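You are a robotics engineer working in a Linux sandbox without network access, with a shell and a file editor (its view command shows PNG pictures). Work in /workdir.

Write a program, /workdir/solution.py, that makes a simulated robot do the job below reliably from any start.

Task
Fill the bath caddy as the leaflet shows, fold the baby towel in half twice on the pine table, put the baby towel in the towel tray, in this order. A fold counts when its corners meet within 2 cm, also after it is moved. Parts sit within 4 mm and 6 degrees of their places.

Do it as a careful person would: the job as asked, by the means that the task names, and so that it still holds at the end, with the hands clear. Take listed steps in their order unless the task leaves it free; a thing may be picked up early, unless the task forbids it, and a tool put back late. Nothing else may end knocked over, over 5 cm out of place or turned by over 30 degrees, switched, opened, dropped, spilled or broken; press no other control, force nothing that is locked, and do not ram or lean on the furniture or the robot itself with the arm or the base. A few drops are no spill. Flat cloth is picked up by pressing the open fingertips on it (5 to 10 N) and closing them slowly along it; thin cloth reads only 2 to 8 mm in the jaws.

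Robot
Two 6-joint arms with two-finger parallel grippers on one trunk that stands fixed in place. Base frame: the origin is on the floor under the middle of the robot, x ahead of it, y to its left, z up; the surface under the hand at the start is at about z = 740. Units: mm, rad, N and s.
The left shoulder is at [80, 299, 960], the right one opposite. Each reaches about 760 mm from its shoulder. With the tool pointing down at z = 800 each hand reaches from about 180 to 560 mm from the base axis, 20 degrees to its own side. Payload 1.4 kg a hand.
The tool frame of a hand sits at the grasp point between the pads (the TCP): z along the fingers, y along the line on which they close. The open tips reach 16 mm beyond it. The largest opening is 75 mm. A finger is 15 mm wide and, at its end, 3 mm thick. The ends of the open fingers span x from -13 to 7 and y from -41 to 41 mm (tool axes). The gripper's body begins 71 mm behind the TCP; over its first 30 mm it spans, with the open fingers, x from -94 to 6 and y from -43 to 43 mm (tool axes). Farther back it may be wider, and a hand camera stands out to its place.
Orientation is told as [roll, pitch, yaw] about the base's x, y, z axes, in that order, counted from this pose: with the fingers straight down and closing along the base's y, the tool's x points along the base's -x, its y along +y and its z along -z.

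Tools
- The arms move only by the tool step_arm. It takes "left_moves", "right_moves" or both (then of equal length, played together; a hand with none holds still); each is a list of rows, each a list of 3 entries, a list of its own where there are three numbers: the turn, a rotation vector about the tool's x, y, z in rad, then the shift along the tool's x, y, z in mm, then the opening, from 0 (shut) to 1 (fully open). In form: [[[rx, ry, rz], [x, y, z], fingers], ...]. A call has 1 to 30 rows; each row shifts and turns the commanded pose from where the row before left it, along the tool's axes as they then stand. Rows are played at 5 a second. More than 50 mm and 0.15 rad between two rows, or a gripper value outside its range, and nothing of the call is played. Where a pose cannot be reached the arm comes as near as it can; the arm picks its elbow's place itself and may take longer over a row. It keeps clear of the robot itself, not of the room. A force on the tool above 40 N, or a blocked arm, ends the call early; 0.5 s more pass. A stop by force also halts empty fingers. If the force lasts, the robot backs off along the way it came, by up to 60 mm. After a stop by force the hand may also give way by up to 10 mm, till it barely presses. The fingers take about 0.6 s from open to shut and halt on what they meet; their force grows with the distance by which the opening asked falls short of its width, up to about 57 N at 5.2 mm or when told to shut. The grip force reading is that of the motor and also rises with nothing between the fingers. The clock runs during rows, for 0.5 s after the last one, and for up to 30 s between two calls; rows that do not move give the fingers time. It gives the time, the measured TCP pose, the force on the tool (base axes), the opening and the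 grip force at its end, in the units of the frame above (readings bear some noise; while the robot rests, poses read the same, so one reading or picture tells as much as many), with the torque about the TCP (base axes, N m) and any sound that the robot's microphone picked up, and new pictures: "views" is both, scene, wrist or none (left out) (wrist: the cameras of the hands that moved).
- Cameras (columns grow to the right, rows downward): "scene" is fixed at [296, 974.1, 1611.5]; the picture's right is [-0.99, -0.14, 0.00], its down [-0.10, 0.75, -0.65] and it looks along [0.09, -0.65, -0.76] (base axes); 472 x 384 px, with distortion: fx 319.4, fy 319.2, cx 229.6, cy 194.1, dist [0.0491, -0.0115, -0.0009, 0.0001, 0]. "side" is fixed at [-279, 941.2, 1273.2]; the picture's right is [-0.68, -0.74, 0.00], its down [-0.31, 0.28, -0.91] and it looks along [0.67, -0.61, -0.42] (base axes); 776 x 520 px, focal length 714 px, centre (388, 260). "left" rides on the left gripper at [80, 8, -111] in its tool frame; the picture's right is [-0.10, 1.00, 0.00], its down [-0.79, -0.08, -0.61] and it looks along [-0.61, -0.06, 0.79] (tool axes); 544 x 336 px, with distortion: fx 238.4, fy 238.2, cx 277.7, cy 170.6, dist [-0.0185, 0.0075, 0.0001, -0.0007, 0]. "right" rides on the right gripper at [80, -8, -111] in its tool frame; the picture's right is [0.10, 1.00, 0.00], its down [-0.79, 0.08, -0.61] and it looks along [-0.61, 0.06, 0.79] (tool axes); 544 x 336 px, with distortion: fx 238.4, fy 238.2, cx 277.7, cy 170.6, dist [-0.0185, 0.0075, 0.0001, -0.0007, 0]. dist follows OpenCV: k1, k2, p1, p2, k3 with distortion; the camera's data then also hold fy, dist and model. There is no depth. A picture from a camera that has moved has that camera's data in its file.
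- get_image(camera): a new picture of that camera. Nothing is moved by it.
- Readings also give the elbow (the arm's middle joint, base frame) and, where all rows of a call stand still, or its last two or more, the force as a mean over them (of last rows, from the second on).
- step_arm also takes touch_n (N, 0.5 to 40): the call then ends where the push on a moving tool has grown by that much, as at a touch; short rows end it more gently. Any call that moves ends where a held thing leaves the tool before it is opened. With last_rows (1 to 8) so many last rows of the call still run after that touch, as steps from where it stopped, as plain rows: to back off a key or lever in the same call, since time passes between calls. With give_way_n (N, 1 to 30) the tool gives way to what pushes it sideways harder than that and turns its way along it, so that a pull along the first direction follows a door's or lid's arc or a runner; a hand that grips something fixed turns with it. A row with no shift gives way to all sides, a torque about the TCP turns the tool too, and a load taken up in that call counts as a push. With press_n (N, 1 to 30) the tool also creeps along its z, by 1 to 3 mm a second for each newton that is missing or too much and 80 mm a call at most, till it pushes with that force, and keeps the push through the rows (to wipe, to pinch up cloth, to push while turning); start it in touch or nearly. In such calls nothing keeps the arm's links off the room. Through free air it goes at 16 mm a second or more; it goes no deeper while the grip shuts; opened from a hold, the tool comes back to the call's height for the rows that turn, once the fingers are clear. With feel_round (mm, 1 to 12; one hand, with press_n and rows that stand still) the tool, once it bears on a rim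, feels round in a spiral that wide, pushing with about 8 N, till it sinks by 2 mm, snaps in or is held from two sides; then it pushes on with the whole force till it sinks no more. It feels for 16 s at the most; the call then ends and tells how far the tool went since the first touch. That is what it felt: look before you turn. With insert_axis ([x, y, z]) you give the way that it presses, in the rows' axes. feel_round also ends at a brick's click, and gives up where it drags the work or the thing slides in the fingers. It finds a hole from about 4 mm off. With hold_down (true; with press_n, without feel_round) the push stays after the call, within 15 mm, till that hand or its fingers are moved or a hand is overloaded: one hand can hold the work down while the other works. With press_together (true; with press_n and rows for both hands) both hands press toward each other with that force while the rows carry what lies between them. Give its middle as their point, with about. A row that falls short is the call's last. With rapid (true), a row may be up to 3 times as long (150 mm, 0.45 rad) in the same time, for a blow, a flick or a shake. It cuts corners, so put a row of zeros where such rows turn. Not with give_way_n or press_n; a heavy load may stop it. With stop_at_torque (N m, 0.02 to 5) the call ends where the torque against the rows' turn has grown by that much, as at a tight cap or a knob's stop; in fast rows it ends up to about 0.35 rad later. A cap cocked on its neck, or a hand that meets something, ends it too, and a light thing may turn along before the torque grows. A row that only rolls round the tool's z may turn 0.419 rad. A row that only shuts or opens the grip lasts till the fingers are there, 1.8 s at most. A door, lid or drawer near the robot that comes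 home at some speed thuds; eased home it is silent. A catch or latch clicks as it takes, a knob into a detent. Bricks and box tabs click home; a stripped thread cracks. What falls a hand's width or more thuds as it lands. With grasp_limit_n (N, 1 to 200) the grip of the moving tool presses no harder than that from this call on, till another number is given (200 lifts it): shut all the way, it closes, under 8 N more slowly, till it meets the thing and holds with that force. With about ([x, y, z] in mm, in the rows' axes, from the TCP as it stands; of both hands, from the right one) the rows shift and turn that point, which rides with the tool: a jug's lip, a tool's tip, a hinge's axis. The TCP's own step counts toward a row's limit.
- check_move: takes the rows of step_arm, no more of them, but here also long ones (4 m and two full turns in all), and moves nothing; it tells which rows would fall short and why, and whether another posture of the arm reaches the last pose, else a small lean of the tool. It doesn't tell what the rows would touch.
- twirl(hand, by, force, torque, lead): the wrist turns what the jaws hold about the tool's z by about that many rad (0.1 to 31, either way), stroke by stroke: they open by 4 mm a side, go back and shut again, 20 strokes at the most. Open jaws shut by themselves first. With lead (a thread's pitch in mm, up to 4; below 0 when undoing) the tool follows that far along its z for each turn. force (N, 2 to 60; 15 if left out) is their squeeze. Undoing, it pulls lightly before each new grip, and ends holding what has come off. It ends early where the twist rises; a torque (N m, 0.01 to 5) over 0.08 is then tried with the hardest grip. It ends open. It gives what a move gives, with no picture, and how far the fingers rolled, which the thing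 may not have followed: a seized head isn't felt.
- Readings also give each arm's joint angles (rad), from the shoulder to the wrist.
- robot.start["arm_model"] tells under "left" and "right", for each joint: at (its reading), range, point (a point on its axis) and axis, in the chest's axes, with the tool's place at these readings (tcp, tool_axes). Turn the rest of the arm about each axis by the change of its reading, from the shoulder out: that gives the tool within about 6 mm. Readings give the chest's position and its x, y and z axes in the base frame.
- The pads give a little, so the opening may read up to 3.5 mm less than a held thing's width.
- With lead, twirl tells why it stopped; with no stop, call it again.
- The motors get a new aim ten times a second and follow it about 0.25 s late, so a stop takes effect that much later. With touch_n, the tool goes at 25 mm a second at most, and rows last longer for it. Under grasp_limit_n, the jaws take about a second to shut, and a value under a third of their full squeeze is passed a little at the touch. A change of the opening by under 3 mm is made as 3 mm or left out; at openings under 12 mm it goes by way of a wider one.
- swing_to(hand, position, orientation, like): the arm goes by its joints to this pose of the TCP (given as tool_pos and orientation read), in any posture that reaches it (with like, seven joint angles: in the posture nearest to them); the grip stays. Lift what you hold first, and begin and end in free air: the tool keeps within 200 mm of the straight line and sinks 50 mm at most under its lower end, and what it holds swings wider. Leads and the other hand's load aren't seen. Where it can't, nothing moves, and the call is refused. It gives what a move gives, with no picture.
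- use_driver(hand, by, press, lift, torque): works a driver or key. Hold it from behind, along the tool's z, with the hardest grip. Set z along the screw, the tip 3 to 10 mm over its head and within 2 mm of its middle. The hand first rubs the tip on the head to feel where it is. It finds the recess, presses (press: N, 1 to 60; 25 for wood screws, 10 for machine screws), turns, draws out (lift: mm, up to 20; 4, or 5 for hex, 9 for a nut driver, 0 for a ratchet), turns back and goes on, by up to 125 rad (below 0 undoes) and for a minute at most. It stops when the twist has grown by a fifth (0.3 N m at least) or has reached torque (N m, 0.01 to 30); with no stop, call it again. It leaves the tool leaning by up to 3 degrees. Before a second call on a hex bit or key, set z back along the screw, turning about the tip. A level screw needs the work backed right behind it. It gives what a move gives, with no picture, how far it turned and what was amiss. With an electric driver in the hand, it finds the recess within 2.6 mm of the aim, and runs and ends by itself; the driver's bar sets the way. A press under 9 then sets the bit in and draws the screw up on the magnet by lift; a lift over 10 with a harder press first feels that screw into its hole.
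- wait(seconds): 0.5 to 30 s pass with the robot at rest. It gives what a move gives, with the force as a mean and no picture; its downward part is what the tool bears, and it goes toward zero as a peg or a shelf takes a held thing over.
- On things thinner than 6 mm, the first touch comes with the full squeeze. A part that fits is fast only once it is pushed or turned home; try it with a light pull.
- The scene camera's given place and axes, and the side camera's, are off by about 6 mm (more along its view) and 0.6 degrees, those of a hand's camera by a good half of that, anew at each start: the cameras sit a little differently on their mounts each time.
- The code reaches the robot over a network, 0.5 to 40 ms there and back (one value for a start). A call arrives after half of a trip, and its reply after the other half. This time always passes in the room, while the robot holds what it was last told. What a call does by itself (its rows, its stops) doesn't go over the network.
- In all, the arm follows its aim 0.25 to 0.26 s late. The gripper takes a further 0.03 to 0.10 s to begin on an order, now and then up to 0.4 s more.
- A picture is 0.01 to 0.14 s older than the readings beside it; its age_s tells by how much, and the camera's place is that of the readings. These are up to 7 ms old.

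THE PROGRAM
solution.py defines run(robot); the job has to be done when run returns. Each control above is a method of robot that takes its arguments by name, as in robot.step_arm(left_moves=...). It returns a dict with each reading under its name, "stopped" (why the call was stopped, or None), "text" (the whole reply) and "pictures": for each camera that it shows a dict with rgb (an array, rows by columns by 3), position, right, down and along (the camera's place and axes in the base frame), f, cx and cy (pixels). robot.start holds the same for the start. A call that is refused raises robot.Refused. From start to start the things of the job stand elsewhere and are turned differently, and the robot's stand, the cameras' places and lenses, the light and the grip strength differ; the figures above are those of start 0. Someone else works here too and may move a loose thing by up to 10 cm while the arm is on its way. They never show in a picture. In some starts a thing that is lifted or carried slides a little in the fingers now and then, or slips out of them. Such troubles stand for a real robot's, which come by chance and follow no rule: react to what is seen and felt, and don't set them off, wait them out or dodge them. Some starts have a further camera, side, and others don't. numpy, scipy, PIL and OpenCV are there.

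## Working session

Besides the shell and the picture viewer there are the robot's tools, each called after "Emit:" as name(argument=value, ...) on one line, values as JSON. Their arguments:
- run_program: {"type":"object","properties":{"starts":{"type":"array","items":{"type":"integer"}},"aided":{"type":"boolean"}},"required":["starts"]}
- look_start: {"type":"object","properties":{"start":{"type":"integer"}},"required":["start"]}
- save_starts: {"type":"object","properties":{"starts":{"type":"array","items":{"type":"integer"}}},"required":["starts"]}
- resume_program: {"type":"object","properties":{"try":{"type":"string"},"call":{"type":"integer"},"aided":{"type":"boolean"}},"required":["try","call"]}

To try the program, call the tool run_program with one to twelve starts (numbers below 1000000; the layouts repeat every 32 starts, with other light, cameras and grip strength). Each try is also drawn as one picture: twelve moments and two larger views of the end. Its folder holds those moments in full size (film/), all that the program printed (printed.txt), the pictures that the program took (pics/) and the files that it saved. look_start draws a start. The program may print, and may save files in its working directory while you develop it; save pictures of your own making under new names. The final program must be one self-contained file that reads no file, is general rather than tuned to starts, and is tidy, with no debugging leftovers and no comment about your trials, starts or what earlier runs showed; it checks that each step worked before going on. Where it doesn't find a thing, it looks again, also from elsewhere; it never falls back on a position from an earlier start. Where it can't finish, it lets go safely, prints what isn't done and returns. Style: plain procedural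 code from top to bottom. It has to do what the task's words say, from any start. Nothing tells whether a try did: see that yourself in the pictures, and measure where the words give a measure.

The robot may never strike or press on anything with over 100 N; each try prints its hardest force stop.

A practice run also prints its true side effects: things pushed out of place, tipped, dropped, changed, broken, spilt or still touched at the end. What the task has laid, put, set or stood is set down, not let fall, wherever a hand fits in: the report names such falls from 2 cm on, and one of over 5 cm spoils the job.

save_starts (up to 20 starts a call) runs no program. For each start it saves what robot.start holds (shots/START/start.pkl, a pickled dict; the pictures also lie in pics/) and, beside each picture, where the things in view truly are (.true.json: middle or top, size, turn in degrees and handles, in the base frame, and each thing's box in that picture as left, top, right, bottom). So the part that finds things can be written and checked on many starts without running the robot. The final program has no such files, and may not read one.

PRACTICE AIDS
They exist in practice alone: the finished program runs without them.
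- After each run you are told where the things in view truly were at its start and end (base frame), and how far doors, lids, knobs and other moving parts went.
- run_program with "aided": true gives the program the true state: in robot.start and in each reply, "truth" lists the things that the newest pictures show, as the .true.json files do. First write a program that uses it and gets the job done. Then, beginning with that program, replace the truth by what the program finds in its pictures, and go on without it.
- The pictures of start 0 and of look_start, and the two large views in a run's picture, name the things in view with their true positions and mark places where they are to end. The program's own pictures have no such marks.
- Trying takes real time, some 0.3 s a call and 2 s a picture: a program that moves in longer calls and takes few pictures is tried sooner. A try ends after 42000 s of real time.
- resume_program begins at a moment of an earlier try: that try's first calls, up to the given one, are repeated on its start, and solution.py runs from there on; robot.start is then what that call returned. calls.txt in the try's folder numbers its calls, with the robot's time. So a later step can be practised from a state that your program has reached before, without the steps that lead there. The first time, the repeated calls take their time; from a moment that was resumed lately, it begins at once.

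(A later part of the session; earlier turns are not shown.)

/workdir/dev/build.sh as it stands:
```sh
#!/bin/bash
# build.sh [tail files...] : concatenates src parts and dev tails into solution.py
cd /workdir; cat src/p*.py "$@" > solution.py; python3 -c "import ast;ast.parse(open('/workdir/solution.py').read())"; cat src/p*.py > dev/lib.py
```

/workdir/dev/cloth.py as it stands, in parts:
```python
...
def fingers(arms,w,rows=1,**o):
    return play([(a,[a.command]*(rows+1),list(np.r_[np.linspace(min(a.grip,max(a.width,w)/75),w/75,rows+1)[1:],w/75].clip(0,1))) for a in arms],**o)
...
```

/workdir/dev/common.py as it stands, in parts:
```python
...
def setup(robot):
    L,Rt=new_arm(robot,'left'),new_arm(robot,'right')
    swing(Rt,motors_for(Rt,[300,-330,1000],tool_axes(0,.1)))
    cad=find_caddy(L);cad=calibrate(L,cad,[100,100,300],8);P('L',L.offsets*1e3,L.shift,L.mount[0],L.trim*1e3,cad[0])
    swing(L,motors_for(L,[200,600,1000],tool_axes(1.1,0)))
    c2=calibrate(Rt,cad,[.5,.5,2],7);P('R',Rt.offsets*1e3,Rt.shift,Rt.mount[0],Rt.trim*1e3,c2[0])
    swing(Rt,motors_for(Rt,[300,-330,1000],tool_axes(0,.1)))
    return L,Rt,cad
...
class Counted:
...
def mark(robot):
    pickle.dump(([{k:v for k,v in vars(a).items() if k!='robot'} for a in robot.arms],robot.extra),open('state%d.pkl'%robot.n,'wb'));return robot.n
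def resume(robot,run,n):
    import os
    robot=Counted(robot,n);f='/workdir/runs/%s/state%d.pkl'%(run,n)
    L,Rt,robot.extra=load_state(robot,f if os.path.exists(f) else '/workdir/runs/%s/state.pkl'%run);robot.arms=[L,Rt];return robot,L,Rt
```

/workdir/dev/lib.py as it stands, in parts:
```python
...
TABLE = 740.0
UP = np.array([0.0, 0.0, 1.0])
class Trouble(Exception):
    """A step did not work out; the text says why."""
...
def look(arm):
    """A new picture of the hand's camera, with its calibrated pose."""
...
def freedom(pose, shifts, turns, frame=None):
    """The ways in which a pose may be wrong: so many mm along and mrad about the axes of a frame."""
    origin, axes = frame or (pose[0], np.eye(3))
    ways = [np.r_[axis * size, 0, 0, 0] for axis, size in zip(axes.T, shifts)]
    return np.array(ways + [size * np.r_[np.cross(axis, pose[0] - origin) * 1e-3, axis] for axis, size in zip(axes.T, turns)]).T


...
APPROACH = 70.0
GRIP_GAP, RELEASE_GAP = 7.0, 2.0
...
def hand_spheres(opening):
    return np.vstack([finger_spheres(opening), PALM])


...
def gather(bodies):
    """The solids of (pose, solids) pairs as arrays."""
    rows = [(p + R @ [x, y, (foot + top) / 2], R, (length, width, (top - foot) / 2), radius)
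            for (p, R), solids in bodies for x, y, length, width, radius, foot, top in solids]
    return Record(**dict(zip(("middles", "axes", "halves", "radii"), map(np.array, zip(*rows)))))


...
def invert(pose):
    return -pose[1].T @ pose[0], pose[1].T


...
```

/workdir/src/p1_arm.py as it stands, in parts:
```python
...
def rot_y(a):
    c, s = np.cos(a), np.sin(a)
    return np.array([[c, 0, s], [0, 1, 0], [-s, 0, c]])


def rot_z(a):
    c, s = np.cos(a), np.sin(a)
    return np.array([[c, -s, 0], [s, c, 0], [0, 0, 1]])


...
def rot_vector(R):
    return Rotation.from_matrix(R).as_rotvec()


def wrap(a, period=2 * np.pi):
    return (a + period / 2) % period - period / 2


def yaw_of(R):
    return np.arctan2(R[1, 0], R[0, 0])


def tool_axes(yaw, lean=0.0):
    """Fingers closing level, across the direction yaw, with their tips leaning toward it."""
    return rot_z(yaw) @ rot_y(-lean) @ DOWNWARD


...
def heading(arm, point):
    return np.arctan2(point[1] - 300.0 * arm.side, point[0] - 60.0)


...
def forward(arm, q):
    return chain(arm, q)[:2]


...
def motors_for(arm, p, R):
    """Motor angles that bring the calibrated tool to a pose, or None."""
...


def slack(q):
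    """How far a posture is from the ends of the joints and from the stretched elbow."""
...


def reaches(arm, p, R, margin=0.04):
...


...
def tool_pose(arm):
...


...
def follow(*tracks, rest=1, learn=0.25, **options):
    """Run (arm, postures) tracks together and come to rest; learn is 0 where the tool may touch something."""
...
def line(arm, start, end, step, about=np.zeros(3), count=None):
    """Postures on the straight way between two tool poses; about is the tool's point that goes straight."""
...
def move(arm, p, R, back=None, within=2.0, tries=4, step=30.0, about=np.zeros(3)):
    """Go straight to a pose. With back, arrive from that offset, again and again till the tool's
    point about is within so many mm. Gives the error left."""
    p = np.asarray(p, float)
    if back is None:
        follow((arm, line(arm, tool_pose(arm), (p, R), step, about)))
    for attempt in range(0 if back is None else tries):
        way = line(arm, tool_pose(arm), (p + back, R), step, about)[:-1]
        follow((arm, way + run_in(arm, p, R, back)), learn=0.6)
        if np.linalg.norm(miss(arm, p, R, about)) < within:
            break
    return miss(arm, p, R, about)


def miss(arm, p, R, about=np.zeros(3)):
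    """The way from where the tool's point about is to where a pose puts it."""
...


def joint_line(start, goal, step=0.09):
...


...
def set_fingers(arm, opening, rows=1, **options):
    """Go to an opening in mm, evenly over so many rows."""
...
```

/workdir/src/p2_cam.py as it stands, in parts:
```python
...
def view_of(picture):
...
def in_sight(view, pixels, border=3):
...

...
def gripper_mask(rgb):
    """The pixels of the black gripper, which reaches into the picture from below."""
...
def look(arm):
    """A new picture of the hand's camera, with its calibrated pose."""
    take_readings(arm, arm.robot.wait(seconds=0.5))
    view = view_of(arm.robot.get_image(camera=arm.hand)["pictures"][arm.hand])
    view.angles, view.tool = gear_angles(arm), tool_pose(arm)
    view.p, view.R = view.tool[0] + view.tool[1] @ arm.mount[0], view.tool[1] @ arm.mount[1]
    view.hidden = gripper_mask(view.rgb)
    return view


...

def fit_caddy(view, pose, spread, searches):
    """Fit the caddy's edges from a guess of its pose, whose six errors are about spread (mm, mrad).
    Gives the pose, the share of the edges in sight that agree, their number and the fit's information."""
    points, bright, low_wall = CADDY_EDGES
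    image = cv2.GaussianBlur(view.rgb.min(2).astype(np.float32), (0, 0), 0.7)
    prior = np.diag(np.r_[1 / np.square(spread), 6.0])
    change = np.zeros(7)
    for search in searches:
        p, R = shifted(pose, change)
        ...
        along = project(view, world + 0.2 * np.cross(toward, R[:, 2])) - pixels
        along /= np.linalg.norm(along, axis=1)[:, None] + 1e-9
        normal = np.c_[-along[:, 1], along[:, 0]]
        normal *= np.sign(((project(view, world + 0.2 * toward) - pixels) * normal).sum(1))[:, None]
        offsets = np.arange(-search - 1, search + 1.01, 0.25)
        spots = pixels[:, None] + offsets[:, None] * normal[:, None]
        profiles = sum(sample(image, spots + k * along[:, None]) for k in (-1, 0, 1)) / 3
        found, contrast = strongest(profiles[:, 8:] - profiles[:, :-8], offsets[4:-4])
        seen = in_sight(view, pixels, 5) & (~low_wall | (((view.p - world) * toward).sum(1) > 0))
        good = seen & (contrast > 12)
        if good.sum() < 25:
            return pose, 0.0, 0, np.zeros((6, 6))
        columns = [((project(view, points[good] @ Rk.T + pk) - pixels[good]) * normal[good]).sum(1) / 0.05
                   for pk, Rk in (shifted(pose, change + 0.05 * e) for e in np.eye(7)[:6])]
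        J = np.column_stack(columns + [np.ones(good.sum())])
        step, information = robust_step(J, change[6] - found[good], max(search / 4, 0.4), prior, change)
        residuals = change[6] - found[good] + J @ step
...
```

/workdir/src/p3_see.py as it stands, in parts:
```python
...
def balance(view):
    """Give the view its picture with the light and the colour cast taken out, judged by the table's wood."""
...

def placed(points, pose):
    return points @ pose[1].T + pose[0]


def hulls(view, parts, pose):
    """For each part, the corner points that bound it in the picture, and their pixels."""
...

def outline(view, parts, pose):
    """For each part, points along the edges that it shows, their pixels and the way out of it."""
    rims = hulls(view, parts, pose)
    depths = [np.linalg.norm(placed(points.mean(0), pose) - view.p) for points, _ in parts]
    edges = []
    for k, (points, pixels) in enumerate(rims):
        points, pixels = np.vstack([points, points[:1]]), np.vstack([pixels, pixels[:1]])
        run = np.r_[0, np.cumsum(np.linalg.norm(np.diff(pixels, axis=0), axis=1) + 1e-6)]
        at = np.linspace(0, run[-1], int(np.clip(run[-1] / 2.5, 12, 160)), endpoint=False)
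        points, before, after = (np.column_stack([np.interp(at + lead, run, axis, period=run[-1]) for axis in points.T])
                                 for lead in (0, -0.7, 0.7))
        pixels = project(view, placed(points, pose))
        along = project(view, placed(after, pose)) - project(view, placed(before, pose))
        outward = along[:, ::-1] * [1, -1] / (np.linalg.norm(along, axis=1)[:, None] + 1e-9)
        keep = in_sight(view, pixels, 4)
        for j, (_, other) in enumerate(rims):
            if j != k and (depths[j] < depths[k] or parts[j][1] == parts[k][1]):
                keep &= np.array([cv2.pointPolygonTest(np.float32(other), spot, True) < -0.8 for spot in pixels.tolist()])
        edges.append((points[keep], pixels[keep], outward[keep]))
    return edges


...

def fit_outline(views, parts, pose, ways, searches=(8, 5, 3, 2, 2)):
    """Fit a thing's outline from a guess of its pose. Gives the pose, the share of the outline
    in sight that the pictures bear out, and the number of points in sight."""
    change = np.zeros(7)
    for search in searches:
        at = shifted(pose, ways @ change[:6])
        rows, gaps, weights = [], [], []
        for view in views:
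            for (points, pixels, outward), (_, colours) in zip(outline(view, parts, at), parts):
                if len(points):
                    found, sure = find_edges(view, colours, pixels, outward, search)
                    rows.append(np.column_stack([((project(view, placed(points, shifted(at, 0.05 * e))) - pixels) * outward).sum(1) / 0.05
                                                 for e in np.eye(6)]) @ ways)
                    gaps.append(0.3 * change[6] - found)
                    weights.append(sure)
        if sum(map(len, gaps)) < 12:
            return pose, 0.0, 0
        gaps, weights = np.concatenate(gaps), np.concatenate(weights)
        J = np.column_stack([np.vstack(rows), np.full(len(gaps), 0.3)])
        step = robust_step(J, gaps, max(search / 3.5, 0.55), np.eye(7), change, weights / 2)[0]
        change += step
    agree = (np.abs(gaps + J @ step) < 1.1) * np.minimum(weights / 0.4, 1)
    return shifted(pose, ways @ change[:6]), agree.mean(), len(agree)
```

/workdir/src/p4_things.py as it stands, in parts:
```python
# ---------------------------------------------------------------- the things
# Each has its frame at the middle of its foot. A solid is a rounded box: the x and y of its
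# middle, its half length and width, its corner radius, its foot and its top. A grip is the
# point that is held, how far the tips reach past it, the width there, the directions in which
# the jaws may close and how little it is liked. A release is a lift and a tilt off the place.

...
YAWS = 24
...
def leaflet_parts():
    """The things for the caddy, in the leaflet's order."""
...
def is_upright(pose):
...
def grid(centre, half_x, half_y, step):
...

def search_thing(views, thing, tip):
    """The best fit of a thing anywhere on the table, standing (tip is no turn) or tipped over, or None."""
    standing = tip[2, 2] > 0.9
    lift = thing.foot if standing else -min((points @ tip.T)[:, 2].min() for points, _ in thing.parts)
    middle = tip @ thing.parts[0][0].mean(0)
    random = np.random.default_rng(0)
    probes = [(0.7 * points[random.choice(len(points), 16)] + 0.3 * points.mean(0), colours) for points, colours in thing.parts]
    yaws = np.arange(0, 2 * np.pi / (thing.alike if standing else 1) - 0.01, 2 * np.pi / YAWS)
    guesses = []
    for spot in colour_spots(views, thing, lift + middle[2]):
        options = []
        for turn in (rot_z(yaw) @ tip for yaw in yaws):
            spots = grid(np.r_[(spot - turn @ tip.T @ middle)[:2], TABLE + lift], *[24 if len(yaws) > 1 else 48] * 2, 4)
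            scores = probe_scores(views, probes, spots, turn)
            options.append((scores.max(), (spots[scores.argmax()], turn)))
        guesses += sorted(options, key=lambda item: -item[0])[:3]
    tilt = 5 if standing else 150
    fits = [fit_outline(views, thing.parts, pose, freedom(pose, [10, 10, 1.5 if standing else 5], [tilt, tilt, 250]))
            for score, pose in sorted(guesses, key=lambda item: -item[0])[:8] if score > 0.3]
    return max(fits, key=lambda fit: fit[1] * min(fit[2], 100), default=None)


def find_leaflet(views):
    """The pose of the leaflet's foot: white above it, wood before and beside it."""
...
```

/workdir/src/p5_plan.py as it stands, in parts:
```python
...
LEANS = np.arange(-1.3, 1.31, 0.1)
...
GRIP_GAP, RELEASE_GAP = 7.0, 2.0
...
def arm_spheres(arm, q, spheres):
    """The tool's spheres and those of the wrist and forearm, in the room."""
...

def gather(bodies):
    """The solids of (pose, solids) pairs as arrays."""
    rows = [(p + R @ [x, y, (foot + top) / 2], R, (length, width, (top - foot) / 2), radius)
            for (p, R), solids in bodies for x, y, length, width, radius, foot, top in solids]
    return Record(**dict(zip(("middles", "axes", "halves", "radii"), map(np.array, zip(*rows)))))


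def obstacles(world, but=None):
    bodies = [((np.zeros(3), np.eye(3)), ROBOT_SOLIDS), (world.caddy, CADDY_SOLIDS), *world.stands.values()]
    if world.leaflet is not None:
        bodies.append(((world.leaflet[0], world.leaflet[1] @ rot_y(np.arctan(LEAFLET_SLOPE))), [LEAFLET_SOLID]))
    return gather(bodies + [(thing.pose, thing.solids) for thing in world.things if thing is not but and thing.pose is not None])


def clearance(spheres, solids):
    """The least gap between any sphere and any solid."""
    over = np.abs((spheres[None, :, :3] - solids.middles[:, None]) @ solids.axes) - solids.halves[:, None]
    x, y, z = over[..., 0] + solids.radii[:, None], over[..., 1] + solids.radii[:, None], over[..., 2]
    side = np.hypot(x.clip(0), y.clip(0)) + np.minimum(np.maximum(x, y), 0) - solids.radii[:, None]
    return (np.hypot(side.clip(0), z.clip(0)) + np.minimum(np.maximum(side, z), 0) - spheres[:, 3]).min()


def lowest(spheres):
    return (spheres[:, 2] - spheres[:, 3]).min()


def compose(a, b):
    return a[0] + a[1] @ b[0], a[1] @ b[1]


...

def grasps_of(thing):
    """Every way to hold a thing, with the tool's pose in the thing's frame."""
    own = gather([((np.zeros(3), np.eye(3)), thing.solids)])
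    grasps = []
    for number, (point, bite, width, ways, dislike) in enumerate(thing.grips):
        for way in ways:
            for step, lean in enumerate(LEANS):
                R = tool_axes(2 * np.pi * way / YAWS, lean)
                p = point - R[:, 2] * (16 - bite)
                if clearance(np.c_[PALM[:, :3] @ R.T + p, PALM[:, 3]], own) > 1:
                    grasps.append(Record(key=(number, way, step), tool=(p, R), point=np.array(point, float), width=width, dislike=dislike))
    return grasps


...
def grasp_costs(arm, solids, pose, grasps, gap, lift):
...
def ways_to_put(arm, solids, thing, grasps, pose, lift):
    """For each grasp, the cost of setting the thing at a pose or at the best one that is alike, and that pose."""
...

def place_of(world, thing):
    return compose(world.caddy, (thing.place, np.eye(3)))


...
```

View /workdir/tmp/a.png

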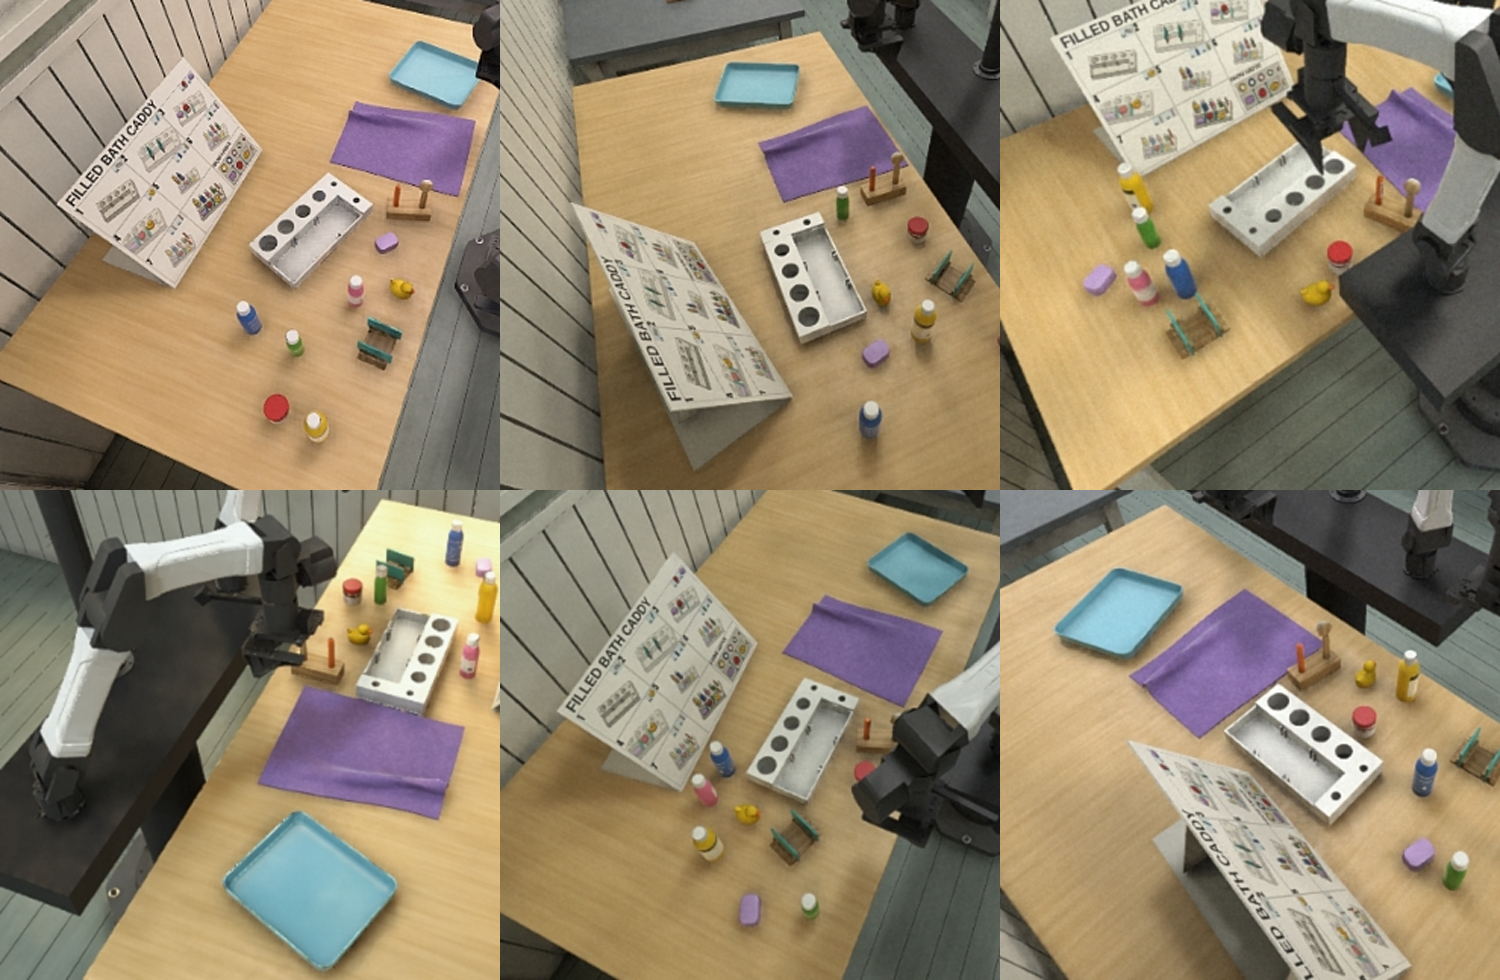

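```bash
cd /workdir
python3 - <<'E'
s=open('src/p5_plan.py').read()
i=s.index('def place_of')
s=s[:i]+'''def place_of(caddy, thing):
    return compose(caddy, (thing.place, np.eye(3)))


def cheapest(picks, puts, grasps, final):
    costs, poses = puts
    k = (picks + costs).argmin()
    return Record(cost=picks[k] + costs[k], grasp=grasps[k], goal=poses[k], final=final)


def free_spot(solids, avoid=()):
    """An empty spot of the table within easy reach, away from the points to avoid."""
    def worth(spot):
        gap = min([clearance(np.array([[*spot + 20 * UP, 0]]), solids), *(np.linalg.norm(spot - point) - 130 for point in avoid)])
        return min(gap, 90) - 0.1 * np.linalg.norm(spot[:2] - [350, 350])
    return max(grid(np.array([430, 500, TABLE]), 90, 240, 15), key=worth)


def halts(thing, solids):
    """Standing poses at which a thing may be gripped anew: turned where it stands, or at a free spot."""
    poses = []
    if is_upright(thing.pose) and thing.alike < YAWS:
        poses += [(thing.pose[0], rot_z(turn) @ thing.pose[1]) for turn in np.radians([-120, -90, -60, -30, 30, 60, 90, 120])]
    if not thing.foot:
        spot = free_spot(solids)
        poses += [(spot, rot_z(yaw)) for yaw in np.arange(0, 2 * np.pi / thing.alike - 0.01, np.pi / 6)]
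    return poses


def plan_transfer(arm, world, thing, gone=()):
    """The grasp for a thing and the pose to bring it to: its place or, where no grasp does for both, a halt on the way."""
    solids, grasps = obstacles(world, [thing, *gone]), grasps_of(thing)
    dislikes = np.array([grasp.dislike for grasp in grasps])
    picks = grasp_costs(arm, solids, thing.pose, grasps, GRIP_GAP, 45) + dislikes
    puts = []
    for lift, tilt in [(0, np.eye(3)), *thing.releases]:
        costs, poses = ways_to_put(arm, solids, thing, grasps, compose(place_of(world.caddy, thing), (lift * UP, tilt)), 50 - lift)
        puts.append((costs + lift / 3, poses))
    plans = [cheapest(picks, put, grasps, True) for put in puts]
    last = np.min([costs for costs, _ in puts], 0) + dislikes
    if min(plan.cost for plan in plans) > 10 + picks.min() + last.min():
        for halt in halts(thing, solids):
            costs, poses = ways_to_put(arm, solids, thing, grasps, halt, 30)
            if halt[0] is thing.pose[0]:
                costs, poses = grasp_costs(arm, solids, halt, grasps, GRIP_GAP, 5), [halt] * len(grasps)
            plans.append(cheapest(picks, (costs, poses), grasps, False))
            if np.isfinite(plans[-1].cost):
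                plans[-1].cost += 8 + (grasp_costs(arm, solids, halt, grasps, GRIP_GAP, 45) + last).min()
    return min(plans, key=lambda plan: plan.cost)


def plan_aside(arm, world, thing, avoid):
    solids, grasps = obstacles(world, [thing]), grasps_of(thing)
    picks = grasp_costs(arm, solids, thing.pose, grasps, GRIP_GAP, 45) + [grasp.dislike for grasp in grasps]
    spot = free_spot(solids, avoid)
    return min((cheapest(picks, ways_to_put(arm, solids, thing, grasps, (spot, rot_z(yaw)), 30), grasps, False)
                for yaw in np.arange(0, 2 * np.pi / thing.alike - 0.01, np.pi / 4)), key=lambda plan: plan.cost)


def next_move(arm, world, thing):
    """The thing to move and its plan: this one, or first another that stands in the hand's way."""
    plan = plan_transfer(arm, world, thing)
    ends = [thing.pose[0], place_of(world.caddy, thing)[0]]
    ends += [end - 120 * rot_z(heading(arm, end))[:, 0] for end in ends]
    loose = [other for other in world.things if other is not thing and other.pose is not None and not other.placed and not other.foot]
    loose.sort(key=lambda other: min(np.linalg.norm(other.pose[0] - end) for end in ends))
    for count in range(1, len(loose) + 1 if plan.cost > 20 else 0):
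        if plan_transfer(arm, world, thing, loose[:count]).cost < min(plan.cost - 12, 30):
            aside = plan_aside(arm, world, loose[count - 1], ends)
            if np.isfinite(aside.cost):
                return loose[count - 1], aside
    if not np.isfinite(plan.cost):
        raise Trouble("no way to grip the " + thing.name + " was found")
    return thing, plan


def raised(arm, q, spheres, height):
    """A posture above the given one in which the spheres are over a height, leaning as far as that takes."""
    p, R = forward(arm, q + arm.offsets)
    turn = rot_z(heading(arm, p))
    for lean in sorted(np.arange(-0.7, 0.91, 0.05), key=abs):
        leaned = turn @ rot_y(-lean) @ turn.T @ R
        rise = max(height - p[2] - ((spheres[:, :3] @ leaned[2]) - spheres[:, 3]).min(), 0)
        above = motors_for(arm, p + rise * UP, leaned)
        if slack(above) > 0.02:
            return above
    return q


def route(arm, solids, spheres, goal, least):
    """Postures to a goal on the lowest way over a least height that keeps the spheres clear."""
    def gap(q):
        body = arm_spheres(arm, q, spheres)
        return min(clearance(body, solids), lowest(body) - TABLE)

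    wanted, ways = min(22, gap(arm.q) - 2, gap(goal) - 2), []
    for height in np.arange(least, TABLE + 231, 20):
        stops = [arm.q, raised(arm, arm.q, spheres, height), raised(arm, goal, spheres, height), goal]
        legs = [joint_line(a, b, 0.06) for a, b in zip(stops, stops[1:])]
        ways.append((min(min(map(gap, legs[0] + legs[2])) - wanted, min(map(gap, legs[1])) - 22), legs))
        if ways[-1][0] >= 0:
            break
    return max(ways, key=lambda way: way[0])[1]
'''
s=s.replace("def obstacles(world, but=None):","def obstacles(world, but=()):")
s=s.replace("for thing in world.things if thing is not but and thing.pose is not None])","for thing in world.things\n                            if thing.pose is not None and all(thing is not other for other in but)])")
# move solids helpers ahead of the cameras
g=s[s.index('def gather'):s.index('def obstacles')]+s[s.index('def clearance'):s.index('def lowest')]
s=s.replace(s[s.index('def gather'):s.index('def obstacles')],'').replace(s[s.index('def clearance'):s.index('def lowest')],'')
c=s[s.index('def compose'):s.index('def grasps_of')];s=s.replace(c,'')
open('src/p5_plan.py','w').write(s)
a=open('src/p1_arm.py').read()
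a=a.replace("def tool_axes(",c+"def placed(points, pose):\n    return points @ pose[1].T + pose[0]\n\n\ndef tool_axes(")
open('src/p1_arm.py','w').write(a)
open('src/p1b_solids.py','w').write('''

# -------------------------------------------------------------------- solids
# A solid is a rounded box: the x and y of its middle, its half length and width,
# its corner radius, its foot and its top.

'''+g+'''def screened(eye, points, solids):
    """Which points a solid hides from an eye."""
    if solids is None:
        return np.zeros(len(points), bool)
    start, way = (eye - solids.middles)[:, None] @ solids.axes, (points - eye) @ solids.axes + 1e-9
    a, b = (-solids.halves[:, None] - start) / way, (solids.halves[:, None] - start) / way
    enter, leave = np.minimum(a, b).max(2), np.maximum(a, b).min(2)
    return ((enter < leave) & (enter < 1) & (enter > 0)).any(0)
''')
t=open('src/p3_see.py').read()
t=t.replace('''def placed(points, pose):
    return points @ pose[1].T + pose[0]


''','')
t=t.replace("def outline(view, parts, pose):","def outline(view, parts, pose, screens):")
t=t.replace("keep = in_sight(view, pixels, 4)","keep = in_sight(view, pixels, 4) & ~screened(view.p, placed(points, pose), screens)")
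t=t.replace("def fit_outline(views, parts, pose, ways, searches=(8, 5, 3, 2, 2)):","def fit_outline(views, parts, pose, ways, screens, searches=(8, 5, 3, 2, 2)):")
t=t.replace("outline(view, parts, at), parts)","outline(view, parts, at, screens), parts)")
open('src/p3_see.py','w').write(t)
t=open('src/p2_cam.py').read()
t=t.replace("def fit_caddy(view, pose, spread, searches):","def fit_caddy(view, pose, spread, searches, screens=None):")
t=t.replace("seen = in_sight(view, pixels, 5) & (","seen = in_sight(view, pixels, 5) & ~screened(view.p, world, screens) & (")
t=t.replace("    view.hidden = gripper_mask(view.rgb)\n    return view\n","    view.hidden = gripper_mask(view.rgb)\n    return balance(view)\n")
open('src/p2_cam.py','w').write(t)
t=open('src/p4_things.py').read()
t=t.replace('''# Each has its frame at the middle of its foot. A solid is a rounded box: the x and y of its
# middle, its half length and width, its corner radius, its foot and its top. A grip is the
# point that is held, how far the tips reach past it, the width there, the directions in which
# the jaws may close and how little it is liked. A release is a lift and a tilt off the place.''','''# Each has its frame at the middle of its foot. A grip is the point that is held, how far the
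# tips reach past it, the width there, the directions in which the jaws may close and how little
# it is liked. A release is a lift and a tilt off the place that make room for the fingers.''')
t=t.replace("def search_thing(views, thing, tip):","def search_thing(views, thing, tip, others):")
t=t.replace("""            options.append((scores.max(), (spots[scores.argmax()], turn)))
""","""            options.append((scores.max(), (spots[scores.argmax()], turn)))
""")
t=t.replace("""[tilt, tilt, 250]))
            for score, pose in sorted(guesses, key=lambda item: -item[0])[:8] if score > 0.3]
    return max(fits, key=lambda fit: fit[1] * min(fit[2], 100), default=None)""","""[tilt, tilt, 250]), others)
            for score, pose in sorted(guesses, key=lambda item: -item[0])[:9] if score > 0.3]
    fits = [fit for fit in fits if clearance(np.array([[*placed(thing.parts[0][0].mean(0), fit[0]), 0]]), others) > 2]
    return max(fits, key=lambda fit: fit[1] * min(fit[2], 100), default=None)""")
open('src/p4_things.py','w').write(t)
E
cat > tmp/z7.py <<'E'
from data import *
import time
KEYS=['divider0','divider1','soap','jar','duck','yellow','blue','pink','green','thermometer','brush']
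def mkworld(s):
    P=poses(s);th=leaflet_parts()
    for t,k in zip(th,KEYS): t.pose=P[k] if t.alike<3 else (P[k][0],np.eye(3))
    st=start(s);V=[balance(view_of(st['pictures']['scene']))];lf=find_leaflet(V)[0]
    return Record(caddy=P['caddy'],things=th,leaflet=lf,stands={t.name:(t.pose,[t.stand]) for t in th if t.stand}),P
arm=Record(side=1,hand='left',shift=np.zeros(3),offsets=np.zeros(6))
if __name__=='__main__':
  for s in map(int,sys.argv[1:]):
    w,P=mkworld(s);o=[];t0=time.time()
    for t in w.things:
        for n in range(5):
            try: m,pl=next_move(arm,w,t)
            except Trouble: o.append(t.name[:5]+' NONE');break
            g=pl.grasp
            if not pl.final or pl.cost>8 or g.key[0] and 'duck' not in t.name: o.append('%s%s %.0f g%d l%.1f%s'%(m.name[:5],'' if pl.final else '>%d,%d'%tuple(pl.goal[0][:2]),pl.cost,g.key[0],LEANS[g.key[2]],' +%.0f'%(pl.goal[0][2]-744) if pl.final and pl.goal[0][2]>745 else ''))
            m.pose=pl.goal
            if pl.final:break
        t.pose=place_of(w.caddy,t);t.placed=True
    if o: print(s,'%.0fs'%(time.time()-t0),'|'.join(o),flush=True)
E
dev/build.sh; cd tmp; (python3 z7.py $(seq 0 2 31) > o1.txt 2>&1 & python3 z7.py $(seq 1 2 31) > o2.txt 2>&1; wait); cat o1.txt o2.txt | sort -n
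python3 - <<'E'
from z7 import *
for p,y in [((260,330,990),0),((270,620,990),.5),((430,330,1000),0),((430,600,1000),.4),((560,420,1000),.2),((400,740,1000),.6),((230,400,1000),0)]:
    print(p,[round(l,2) for l in np.arange(-.4,.8,.05) if reaches(arm,p,tool_axes(y,l))][:1])
E
```

```text
2 6s soap 8 g0 l0.5
4 7s soap>248,296 15 g1 l-0.1
6 7s hairb>271,247 10 g0 l0.0
7 6s soap 15 g0 l0.6 +9
8 8s body >340,350 0 g0 l0.2|soap>430,410 18 g0 l0.0|soap 10 g0 l0.8 +9|cream 23 g0 l0.9
9 8s hairb>291,221 9 g0 l0.0
10 7s cream>355,260 14 g0 l1.0
11 6s bath >370,725 1 g0 l0.4|soap 9 g0 l0.5
12 7s hairb>220,348 10 g0 l-0.1
13 24s duck>370,320 22 g1 l0.7
15 10s body >520,530 0 g0 l0.4|soap>415,725 15 g1 l0.7|hairb>231,218 9 g0 l0.0
17 8s hairb>267,191 10 g0 l0.0
18 7s hairb>201,318 9 g0 l-0.3
19 5s soap 12 g0 l0.8 +9
20 7s soap>445,545 14 g1 l0.7
22 8s soap>340,530 16 g1 l0.6|hairb>317,269 10 g0 l0.0
23 13s shamp>415,260 1 g0 l0.5|soap>445,545 13 g1 l0.7|shamp>445,545 0 g0 l0.2
25 6s soap 8 g0 l0.7 +9
31 6s soap>340,260 14 g1 l0.6
(260, 330, 990) [np.float64(-0.15)]
(270, 620, 990) [np.float64(0.05)]
(430, 330, 1000) [np.float64(0.1)]
(430, 600, 1000) [np.float64(0.35)]
(560, 420, 1000) [np.float64(0.45)]
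(400, 740, 1000) [np.float64(0.65)]
(230, 400, 1000) [np.float64(-0.1)]
```

```bash
cd /workdir && cat > src/p6_caddy.py <<'E'


# --------------------------------------------------------- filling the caddy

OVER_ALL = TABLE + 145
SURVEY = [((260, 330, 990), 0, -0.1), ((270, 620, 990), 0.5, 0.1), ((430, 600, 1000), 0.4, 0.4), ((430, 330, 1000), 0, 0.15)]
FURTHER = [((400, 120, 990), -0.2, 0.2), ((230, 170, 1000), -0.3, -0.05), ((330, 480, 990), 1.3, 0.1), ((370, 740, 990), 0.9, 0.65),
           ((540, 450, 990), 0.2, 0.45), ((450, 380, 960), -1.0, 0.1)]


def carried_spheres(arm, thing=None, held=None):
    spheres = hand_spheres(max(arm.grip * 75, arm.width))
    for points, _ in thing.parts if thing else []:
        points = placed(points[::len(points) // 30 + 1], held)
        spheres = np.vstack([spheres, np.c_[points, np.ones(len(points))]])
    return spheres


def travel(arm, world, pose, thing=None, held=None):
    """Go over to above a tool pose. Gives the postures that lead down to it."""
    goal = motors_for(arm, *pose)
    if slack(goal) < 0:
        raise Trouble("a pose is out of reach")
    up, over, down = route(arm, obstacles(world, [thing]), carried_spheres(arm, thing, held), goal, TABLE + 60 if thing else OVER_ALL)
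    follow((arm, up + over), rest=2, learn=0.15)
    return down


def note_pose(world, thing, pose):
    thing.pose = (pose[0], rot_z(yaw_of(pose[1]))) if is_upright(pose) else pose
    if thing.stand and is_upright(pose) and np.abs(placed(pose[0], invert(world.caddy))[:2] / [133, 71]).max() > 1:
        world.stands[thing.name] = (thing.pose, [thing.stand])


def refit(views, world, thing, spread=7):
    """Fit a resting thing anew. Tells whether it is still about there; True too if it is out of sight."""
    tilt = 5 if is_upright(thing.pose) else 100
    pose, share, count = fit_outline(views, thing.parts, thing.pose, freedom(thing.pose, [spread, spread, 1.5], [tilt, tilt, 90]),
                                     obstacles(world, [thing]), (12, 8, 5, 3, 2, 2))
    if count >= 25 and share > 0.45:
        note_pose(world, thing, pose)
    return count < 35 or share > 0.3


def see_caddy(view, world, caddy, spread, screens):
    """The caddy's pose as this picture shows it, or None; the world's caddy follows it."""
    fit, share, count, _ = fit_caddy(view, caddy, [spread, spread, spread / 2 + 1, 8, 8, 4 * spread], (2 * spread + 3, 6, 4, 2, 2), screens)
    if share < 0.55 or count < 30:
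        return None
    move_caddy(world, fit)
    return fit


def move_caddy(world, pose):
    level = np.r_[pose[0][:2], TABLE], rot_z(yaw_of(pose[1]))
    for thing in world.things:
        if thing.placed:
            thing.pose = compose(level, compose(invert(world.caddy), thing.pose))
    world.caddy = level


def contents(world, held=()):
    bodies = [(thing.pose, thing.solids) for thing in world.things if thing.pose is not None]
    return gather([*bodies, *held]) if bodies or held else None


def locate(views, world, tipped):
    """Find in the pictures whichever things are not where they were known to be."""
    for thing in world.things:
        if thing.pose is not None and not thing.placed and not refit(views, world, thing):
            thing.pose = None
    for thing in sorted((thing for thing in world.things if thing.pose is None), key=lambda thing: -thing.solids[0][6]):
        fits = [search_thing(views, thing, tip, obstacles(world)) for tip in [np.eye(3)] + (thing.fallen if tipped else [])]
        fits = [fit for fit in fits if fit is not None and fit[1] > 0.45 and fit[2] > 25]
        if fits:
            note_pose(world, thing, max(fits, key=lambda fit: fit[1])[0])


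def survey(arm, world):
    """Look over the table, and from further places while a thing is missing."""
    views = []
    for places in (SURVEY, FURTHER):
        for point, yaw, lean in places:
            follow((arm, travel(arm, world, (np.array(point, float), tool_axes(yaw, lean)))), rest=2, learn=0.15)
            views.append(look(arm))
        if world.leaflet is None:
            world.leaflet = find_leaflet(views)[0]
        locate(views, world, places is FURTHER)
        if all(thing.pose is not None for thing in world.things):
            return


def as_planned(arm, world, thing, planned):
    """Look, and tell whether the thing and its neighbours are where the plan took them to be."""
    view = look(arm)
    for other in world.things:
        if other.pose is not None and (other is thing or not other.placed) and np.linalg.norm(other.pose[0] - planned[0]) < 220:
            if not refit([view], world, other):
                other.pose = None
                return False
    return np.linalg.norm(thing.pose[0] - planned[0]) < 20


def back_out(arm, distance=APPROACH):
    p, R = tool_pose(arm)
    follow((arm, line(arm, (p, R), (p - distance * R[:, 2], R), 18)), learn=0.15)


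def pick_up(arm, world, thing, grasp):
    """Grip a thing. Gives its pose in the tool's frame, or None if things were not as planned."""
    planned = thing.pose
    arm.grip = min(grasp.width + 2 * GRIP_GAP, 75) / 75
    p, R = compose(planned, grasp.tool)
    down = travel(arm, world, (p - APPROACH * R[:, 2], R))
    if len(down) > 1 and not as_planned(arm, world, thing, planned):
        return None
    follow((arm, down), rest=2)
    for back in (30, 0):
        if not as_planned(arm, world, thing, planned):
            back_out(arm, APPROACH - 30 if back == 0 else 1)
            return None
        p, R = compose(thing.pose, grasp.tool)
        move(arm, p - back * R[:, 2], R, -14 * R[:, 2], within=3.0 if back else 1.8, step=15)
    held = compose(invert(tool_pose(arm)), thing.pose)
    held[0][1] -= placed(grasp.point, held)[1]
    set_fingers(arm, 0, grasp_limit_n=thing.squeeze)
    if not max(grasp.width - 6, 0.4) < arm.width < grasp.width + 4:
        set_fingers(arm, min(grasp.width + 2 * GRIP_GAP, 75))
        back_out(arm)
        return None
    return held


def see_in_hand(view, world, thing, grasp, held):
    """The held thing's pose in the tool's frame, from a picture."""
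    pose = compose(view.tool, held)
    frame, screens = (placed(grasp.point, pose), view.tool[1]), obstacles(world, [thing])
    fits = [fit_outline([view], thing.parts, pose, freedom(pose, [1.5, 0.7, 1.5], [8, 25, 10], frame), screens, (5, 3, 2, 2))]
    if fits[0][1] < 0.8:
        fits.append(fit_outline([view], thing.parts, pose, freedom(pose, [8, 0.7, 8], [10, 200, 15], frame), screens, (20, 14, 8, 5, 3, 2, 2)))
    pose, share, count = max(fits, key=lambda fit: fit[1] + 0.08 * (fit is fits[0]))
    return compose(invert(view.tool), pose) if share > 0.35 else held


def let_go(arm, world, thing, grasp):
    """Open as far as the neighbours allow, and back out."""
    solids = obstacles(world, [thing])
    gap = next((gap for gap in (8, 6, 4, 3) if clearance(arm_spheres(arm, arm.q, hand_spheres(grasp.width + 2 * gap)), solids) > 2), RELEASE_GAP)
    set_fingers(arm, min(grasp.width + 2 * gap, 75), rows=2)
    back_out(arm)


def put_down(arm, world, thing, plan, held):
    """Carry the held thing to the plan's goal and set it down there."""
    in_caddy, caddy = compose(invert(world.caddy), plan.goal), world.caddy
    hover = 41 if plan.final and thing.socket else 10

    def tool_at(height):
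        p, R = compose(caddy, in_caddy) if plan.final else plan.goal
        return compose((p + height * R[:, 2], R), invert(held))

    def measure(spread):
        nonlocal held, caddy
        view = look(arm)
        held = see_in_hand(view, world, thing, plan.grasp, held)
        if plan.final:
            caddy = see_caddy(view, world, caddy, spread, contents(world, [(compose(view.tool, held), thing.solids)])) or caddy

    def lower(top, bottom):
        follow((arm, line(arm, tool_at(top), tool_at(bottom), 5 if top - bottom < 20 else 9)), rest=2, learn=0)
        return bottom - miss(arm, *tool_at(bottom), held[0])[2]

    down = travel(arm, world, tool_at(56), thing, held)
    if len(down) > 1:
        measure(5)
    follow((arm, down), rest=2)
    measure(4)
    for attempt in range(10):
        for _ in range(3):
            move(arm, *tool_at(hover), 10 * UP, within=1.0, step=15, about=held[0])
            measure(2)
            if np.linalg.norm(miss(arm, *tool_at(hover), held[0])[:2]) < 1.1:
                break
        if hover < 20 or lower(hover, 28) < 32.5:
            break
    else:
        raise Trouble("the " + thing.name + " did not go into its place")
    if lower(min(hover, 28), -1.5) > 3:
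        lower(-1.5, -9)
    thing.pose = compose(tool_pose(arm), held)
    let_go(arm, world, thing, plan.grasp)


def sits_right(view, world, thing):
    """Measure a thing at its place in the caddy, and tell whether it sits right."""
    caddy = see_caddy(view, world, world.caddy, 3, contents(world)) or world.caddy
    place = place_of(caddy, thing)
    start = place[0], place[1] @ rot_z(wrap(yaw_of(thing.pose[1]) - yaw_of(place[1])))
    pose, share, count = fit_outline([view], thing.parts, start, freedom(start, [5, 5, 1], [8, 8, 100]), obstacles(world, [thing]))
    off = np.linalg.norm((pose[0] - place[0])[:2])
    turn = abs(wrap(yaw_of(pose[1]) - yaw_of(place[1]), 2 * np.pi / thing.alike)) if thing.alike < YAWS else 0
    thing.pose = compose(world.caddy, compose(invert(caddy), pose)) if share > 0.4 else None
    return share > 0.4 and (off < 2.8 or thing.socket) and turn < 0.075


def transfer(arm, world, thing, plan):
    """Carry out one plan. Tells whether the thing could be gripped."""
    near = np.linalg.norm((plan.goal[0] - thing.pose[0])[:2]) < 15 and is_upright(thing.pose)
    turn = plan.goal[1] @ thing.pose[1].T
    held = pick_up(arm, world, thing, plan.grasp)
    if held is None:
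        return False
    p, R = tool_pose(arm)
    if near and not plan.final:
        lift = 0 if thing.socket else 4
        foot = placed(held[0], (p, R))
        turned_p, turned_R = compose((foot, turn @ R @ held[1]), invert(held))
        follow((arm, line(arm, (p + lift * UP, R), (turned_p + lift * UP, turned_R), 25, held[0]) + [motors_for(arm, turned_p, turned_R)]), learn=0)
        thing.pose = compose(tool_pose(arm), held)
        let_go(arm, world, thing, plan.grasp)
        return True
    thing.pose, thing.placed = None, False
    follow((arm, line(arm, (p, R), (p + 45 * UP, R), 12)), learn=0.15)
    put_down(arm, world, thing, plan, see_in_hand(look(arm), world, thing, plan.grasp, held))
    return True


def fill_in(arm, world, thing):
    """Bring one thing to its place in the caddy."""
    for attempt in range(9):
        if any(other.pose is None for other in world.things):
            survey(arm, world)
        if thing.pose is None:
            raise Trouble("the " + thing.name + " was not found")
        moved, plan = next_move(arm, world, thing)
        if transfer(arm, world, moved, plan) and plan.final:
            thing.placed = sits_right(look(arm), world, thing)
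            if thing.placed:
                return
    raise Trouble("the " + thing.name + " is not in its place")
E
python3 - <<'E'
a=open('/workdir/src/p1_arm.py').read()
a=a.replace("""        if np.linalg.norm(miss(arm, p, R, about)) < within:
""","""        error = miss(arm, p, R, about)
        if np.linalg.norm(error - 0.6 * back * (error @ back) / (back @ back)) < within:
""")
open('/workdir/src/p1_arm.py','w').write(a)
E
cat > dev/spy.py <<'E'

# ---- dev logging by wrapping
import functools,traceback
NAMES={'first divider':'caddy divider','second divider':'caddy divider','soap':'baby soap','duck':'little duck','thermometer':'bath thermometer','hairbrush':'baby hairbrush'}
G=Record(robot=None,truth=[],world=None,pic=0)
def true_of(thing,near=None):
    c=[t for t in G.truth if t['name']==NAMES.get(thing.name,thing.name)]
    if not c: return None
    return min(c,key=lambda t:np.linalg.norm(np.array(t['centre'])-near)) if near is not None else c[0]
def centre_of(thing):
    pts=np.vstack([p for p,_ in thing.parts]);c=(pts.max(0)+pts.min(0))/2
    return c*[0,0,1]+([3,0,0] if 'brush' in thing.name else 0)
def err(thing,pose):
    if pose is None: return 'None'
    c=placed(centre_of(thing),pose);t=true_of(thing,c)
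    if t is None: return 'notruth'
    e=c-t['centre'];s='e%.0f,%.0f,%.0f'%tuple(e)
    if thing.alike<3: s+=' y%.0f'%np.degrees(wrap(yaw_of(pose[1])-np.radians(t['yaw']),2*np.pi/thing.alike))
    return s+' t%.0f/%s'%(np.degrees(np.arccos(min(pose[1][2,2],1))),t.get('tilt'))
def in_caddy_true(thing):
    c=[t for t in G.truth if t['name']=='bath caddy']
    if not c: return 'nocaddy'
    c=c[0];cp=(np.array([*c['centre'][:2],740.]),rot_z(np.radians(c['yaw'])));pl=place_of(cp,thing);w=placed(centre_of(thing),pl);t=true_of(thing,w)
    if t is None: return 'unseen'
    return 'TRUE off %s yaw %.0f tilt %s'%((t['centre']-w)@cp[1],np.degrees(wrap(np.radians(t['yaw']-c['yaw']),2*np.pi/thing.alike)) if thing.alike<3 else 0,t.get('tilt'))
def spy(name,after=None,before=None):
    f=globals()[name]
    @functools.wraps(f)
    def g(*a,**k):
        if before: before(*a,**k)
        r=f(*a,**k)
        if after: after(r,*a,**k)
        return r
    globals()[name]=g
LASTFIT=[]
def _look(r,arm):
    G.truth=G.robot.last.get('truth',[]);G.view=r;r.n=G.robot.n
    if KEEP: pickle.dump((pack(r),G.truth),open('v%d.pkl'%r.n,'wb'))
KEEP=True
def pack(v):
    d={k:x for k,x in vars(v).items() if k in('rgb','hidden','p','R','focal','centre','dist','tool','angles')};d['rgb']=cv2.imencode('.png',v.rgb)[1];d['hidden']=cv2.imencode('.png',v.hidden.astype(np.uint8))[1];return d
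spy('look',_look)
spy('fit_outline',lambda r,*a,**k:LASTFIT.append('s%.2f n%d'%r[1:]))
spy('fit_caddy',lambda r,*a,**k:LASTFIT.append('cs%.2f n%d'%r[1:3]))
V=1
def _refit(r,views,world,thing,*a):
    if thing is G.thing or not r: P('  refit',G.robot.n,thing.name,r,LASTFIT[-1],err(thing,thing.pose))
G.thing=None
spy('refit',_refit)
spy('see_in_hand',lambda r,view,world,thing,grasp,held:P('  hand',G.robot.n,LASTFIT[-2:],err(thing,compose(view.tool,r)),'d',r[0]-held[0],rot_vector(r[1]@held[1].T)*1e3,'w',G.robot.arms[0].width),lambda *a:LASTFIT.clear())
spy('see_caddy',lambda r,view,world,caddy,*a:P('  caddy',LASTFIT[-1],None if r is None else (r[0]-caddy[0],rot_vector(r[1]@caddy[1].T)*1e3)))
spy('move',lambda r,arm,p,R,back=None,**k:P('  move',G.robot.n,r) if back is not None else None)
def _nm(r,arm,world,thing):
    m,pl=r;G.thing=m;P('PLAN',G.robot.n,m.name,'final' if pl.final else pl.goal[0],'c%.0f'%pl.cost,pl.grasp.key[:2],'l%.1f'%LEANS[pl.grasp.key[2]],m.pose[0])
spy('next_move',_nm)
spy('pick_up',lambda r,arm,world,thing,grasp:P(' picked',G.robot.n,r is not None,'w',arm.width))
spy('let_go',None,lambda arm,world,thing,grasp:P(' letgo',G.robot.n,'z %.1f'%(thing.pose[0][2]-744),G.robot.last.get(arm.hand+'_force')))
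spy('sits_right',lambda r,view,world,thing:P(' SITS',G.robot.n,thing.name,r,LASTFIT[-1],None if thing.pose is None else (placed(thing.pose[0],invert(world.caddy))-thing.place,round(np.degrees(wrap(yaw_of(thing.pose[1])-yaw_of(world.caddy[1]))))),in_caddy_true(thing)))
def _survey(r,arm,world):
    G.truth=G.robot.get_image(camera='scene').get('truth',[])
    P('survey',G.robot.n,[(t.name[:5],err(t,t.pose)) for t in world.things if not t.placed],world.leaflet[0])
spy('survey',_survey)
spy('fill_in',None,lambda arm,world,thing:P('==',thing.name,'mark',mark(G.robot)))
def started(robot):
    import os,glob
    G.robot=robot
def auto_resume(robot):
    """find the state file of the resumed moment from RESUME table"""
    import glob,os
    p=np.array(robot.start['left_tool_pos']);best=None
    for run,n in RESUME:
        r,L,Rt=resume(robot,run,n);d=np.linalg.norm(forward(L,L.q)[0]-L.shift-p)
        if best is None or d<best[0]: best=(d,r,L,Rt,run,n)
    P('resumed',best[0],best[4:]);G.robot=best[1]
    for a in best[2:4]: a.robot=best[1]
    return best[1:4]
E
cat > dev/tail_x.py <<'E'
def run(robot):
    robot=Counted(robot);G.robot=robot;L,Rt,cad=setup(robot);robot.arms=[L,Rt]
    world=robot.extra=Record(caddy=cad,things=leaflet_parts(),leaflet=None,stands={})
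    try:
        for t in world.things: fill_in(L,world,t)
    except Exception: P(traceback.format_exc()[-900:])
E
sed -i 's/    P(.L.,L.offsets.*$//' dev/common.py; grep -n "P('L'" dev/common.py | head -2; dev/build.sh dev/common.py dev/spy.py dev/tail_x.py
```

```text
16:    cad=find_caddy(L);cad=calibrate(L,cad,[100,100,300],8);P('L',L.offsets*1e3,L.shift,L.mount[0],L.trim*1e3,cad[0])
```

Emit:
run_program(starts=[10], aided=true)

```text
start 10: the program ran to its end; ended at 576 s after 383 calls; force stops 0; side effects: none; picture: runs/045_start10/film.png
truly, at the start (base frame, mm): bath caddy middle [509.0, 408.0, 760.0], turned -90.0 degrees; bath foam bottle middle [640.0, 632.0, 802.0], turned 59.0 degrees; shampoo bottle middle [447.0, 669.0, 799.0], turned 23.0 degrees; body milk bottle middle [631.0, 406.0, 794.0], turned -1.0 degrees; massage oil bottle middle [287.0, 553.0, 789.0], turned -96.0 degrees; caddy divider middle [318.0, 673.0, 769.0], turned -83.0 degrees; caddy divider middle [325.0, 622.0, 769.0], turned -83.0 degrees; baby soap middle [361.0, 499.0, 752.0], turned -90.0 degrees; cream jar middle [613.0, 723.0, 763.0], turned -1.0 degrees; little duck middle [292.0, 465.0, 764.0], turned 53.0 degrees; baby hairbrush middle [305.0, 357.0, 805.0], turned -74.0 degrees; bath thermometer middle [363.0, 377.0, 797.0], turned -74.0 degrees; baby towel middle [440.0, 95.0, 745.0], its own corners [[278.0, 233.0, 743.0], [266.0, -26.0, 743.0], [602.0, -21.0, 743.0], [616.0, 205.0, 743.0]], 96% lying open; pine table top [645.0, 250.0, 740.0], turned -90.0 degrees; towel tray top [416.0, -143.0, 744.0], turned -85.0 degrees; brush block middle [334.0, 368.0, 756.0], turned -74.0 degrees
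truly, at the end (base frame, mm): bath caddy middle [509.0, 408.0, 760.0], turned -90.0 degrees; bath foam bottle middle [640.0, 632.0, 802.0], turned 59.0 degrees; shampoo bottle middle [447.0, 669.0, 799.0], turned 23.0 degrees; body milk bottle middle [631.0, 406.0, 794.0], turned -1.0 degrees; massage oil bottle middle [287.0, 553.0, 789.0], turned -96.0 degrees; caddy divider middle [475.0, 463.0, 782.0], turned -90.0 degrees; caddy divider middle [479.0, 387.0, 769.0], turned -90.0 degrees; baby soap middle [483.0, 504.0, 758.0], turned -91.0 degrees; cream jar middle [613.0, 723.0, 763.0], turned -1.0 degrees; little duck middle [292.0, 465.0, 764.0], turned 53.0 degrees; baby hairbrush middle [305.0, 357.0, 805.0], turned -74.0 degrees; bath thermometer middle [363.0, 377.0, 797.0], turned -74.0 degrees; baby towel middle [440.0, 95.0, 745.0], its own corners [[278.0, 233.0, 743.0], [266.0, -26.0, 743.0], [602.0, -21.0, 743.0], [616.0, 205.0, 743.0]], 96% lying open; pine table top [645.0, 250.0, 740.0], turned -90.0 degrees; towel tray top [416.0, -143.0, 744.0], turned -85.0 degrees; brush block middle [334.0, 368.0, 756.0], turned -74.0 degrees
```

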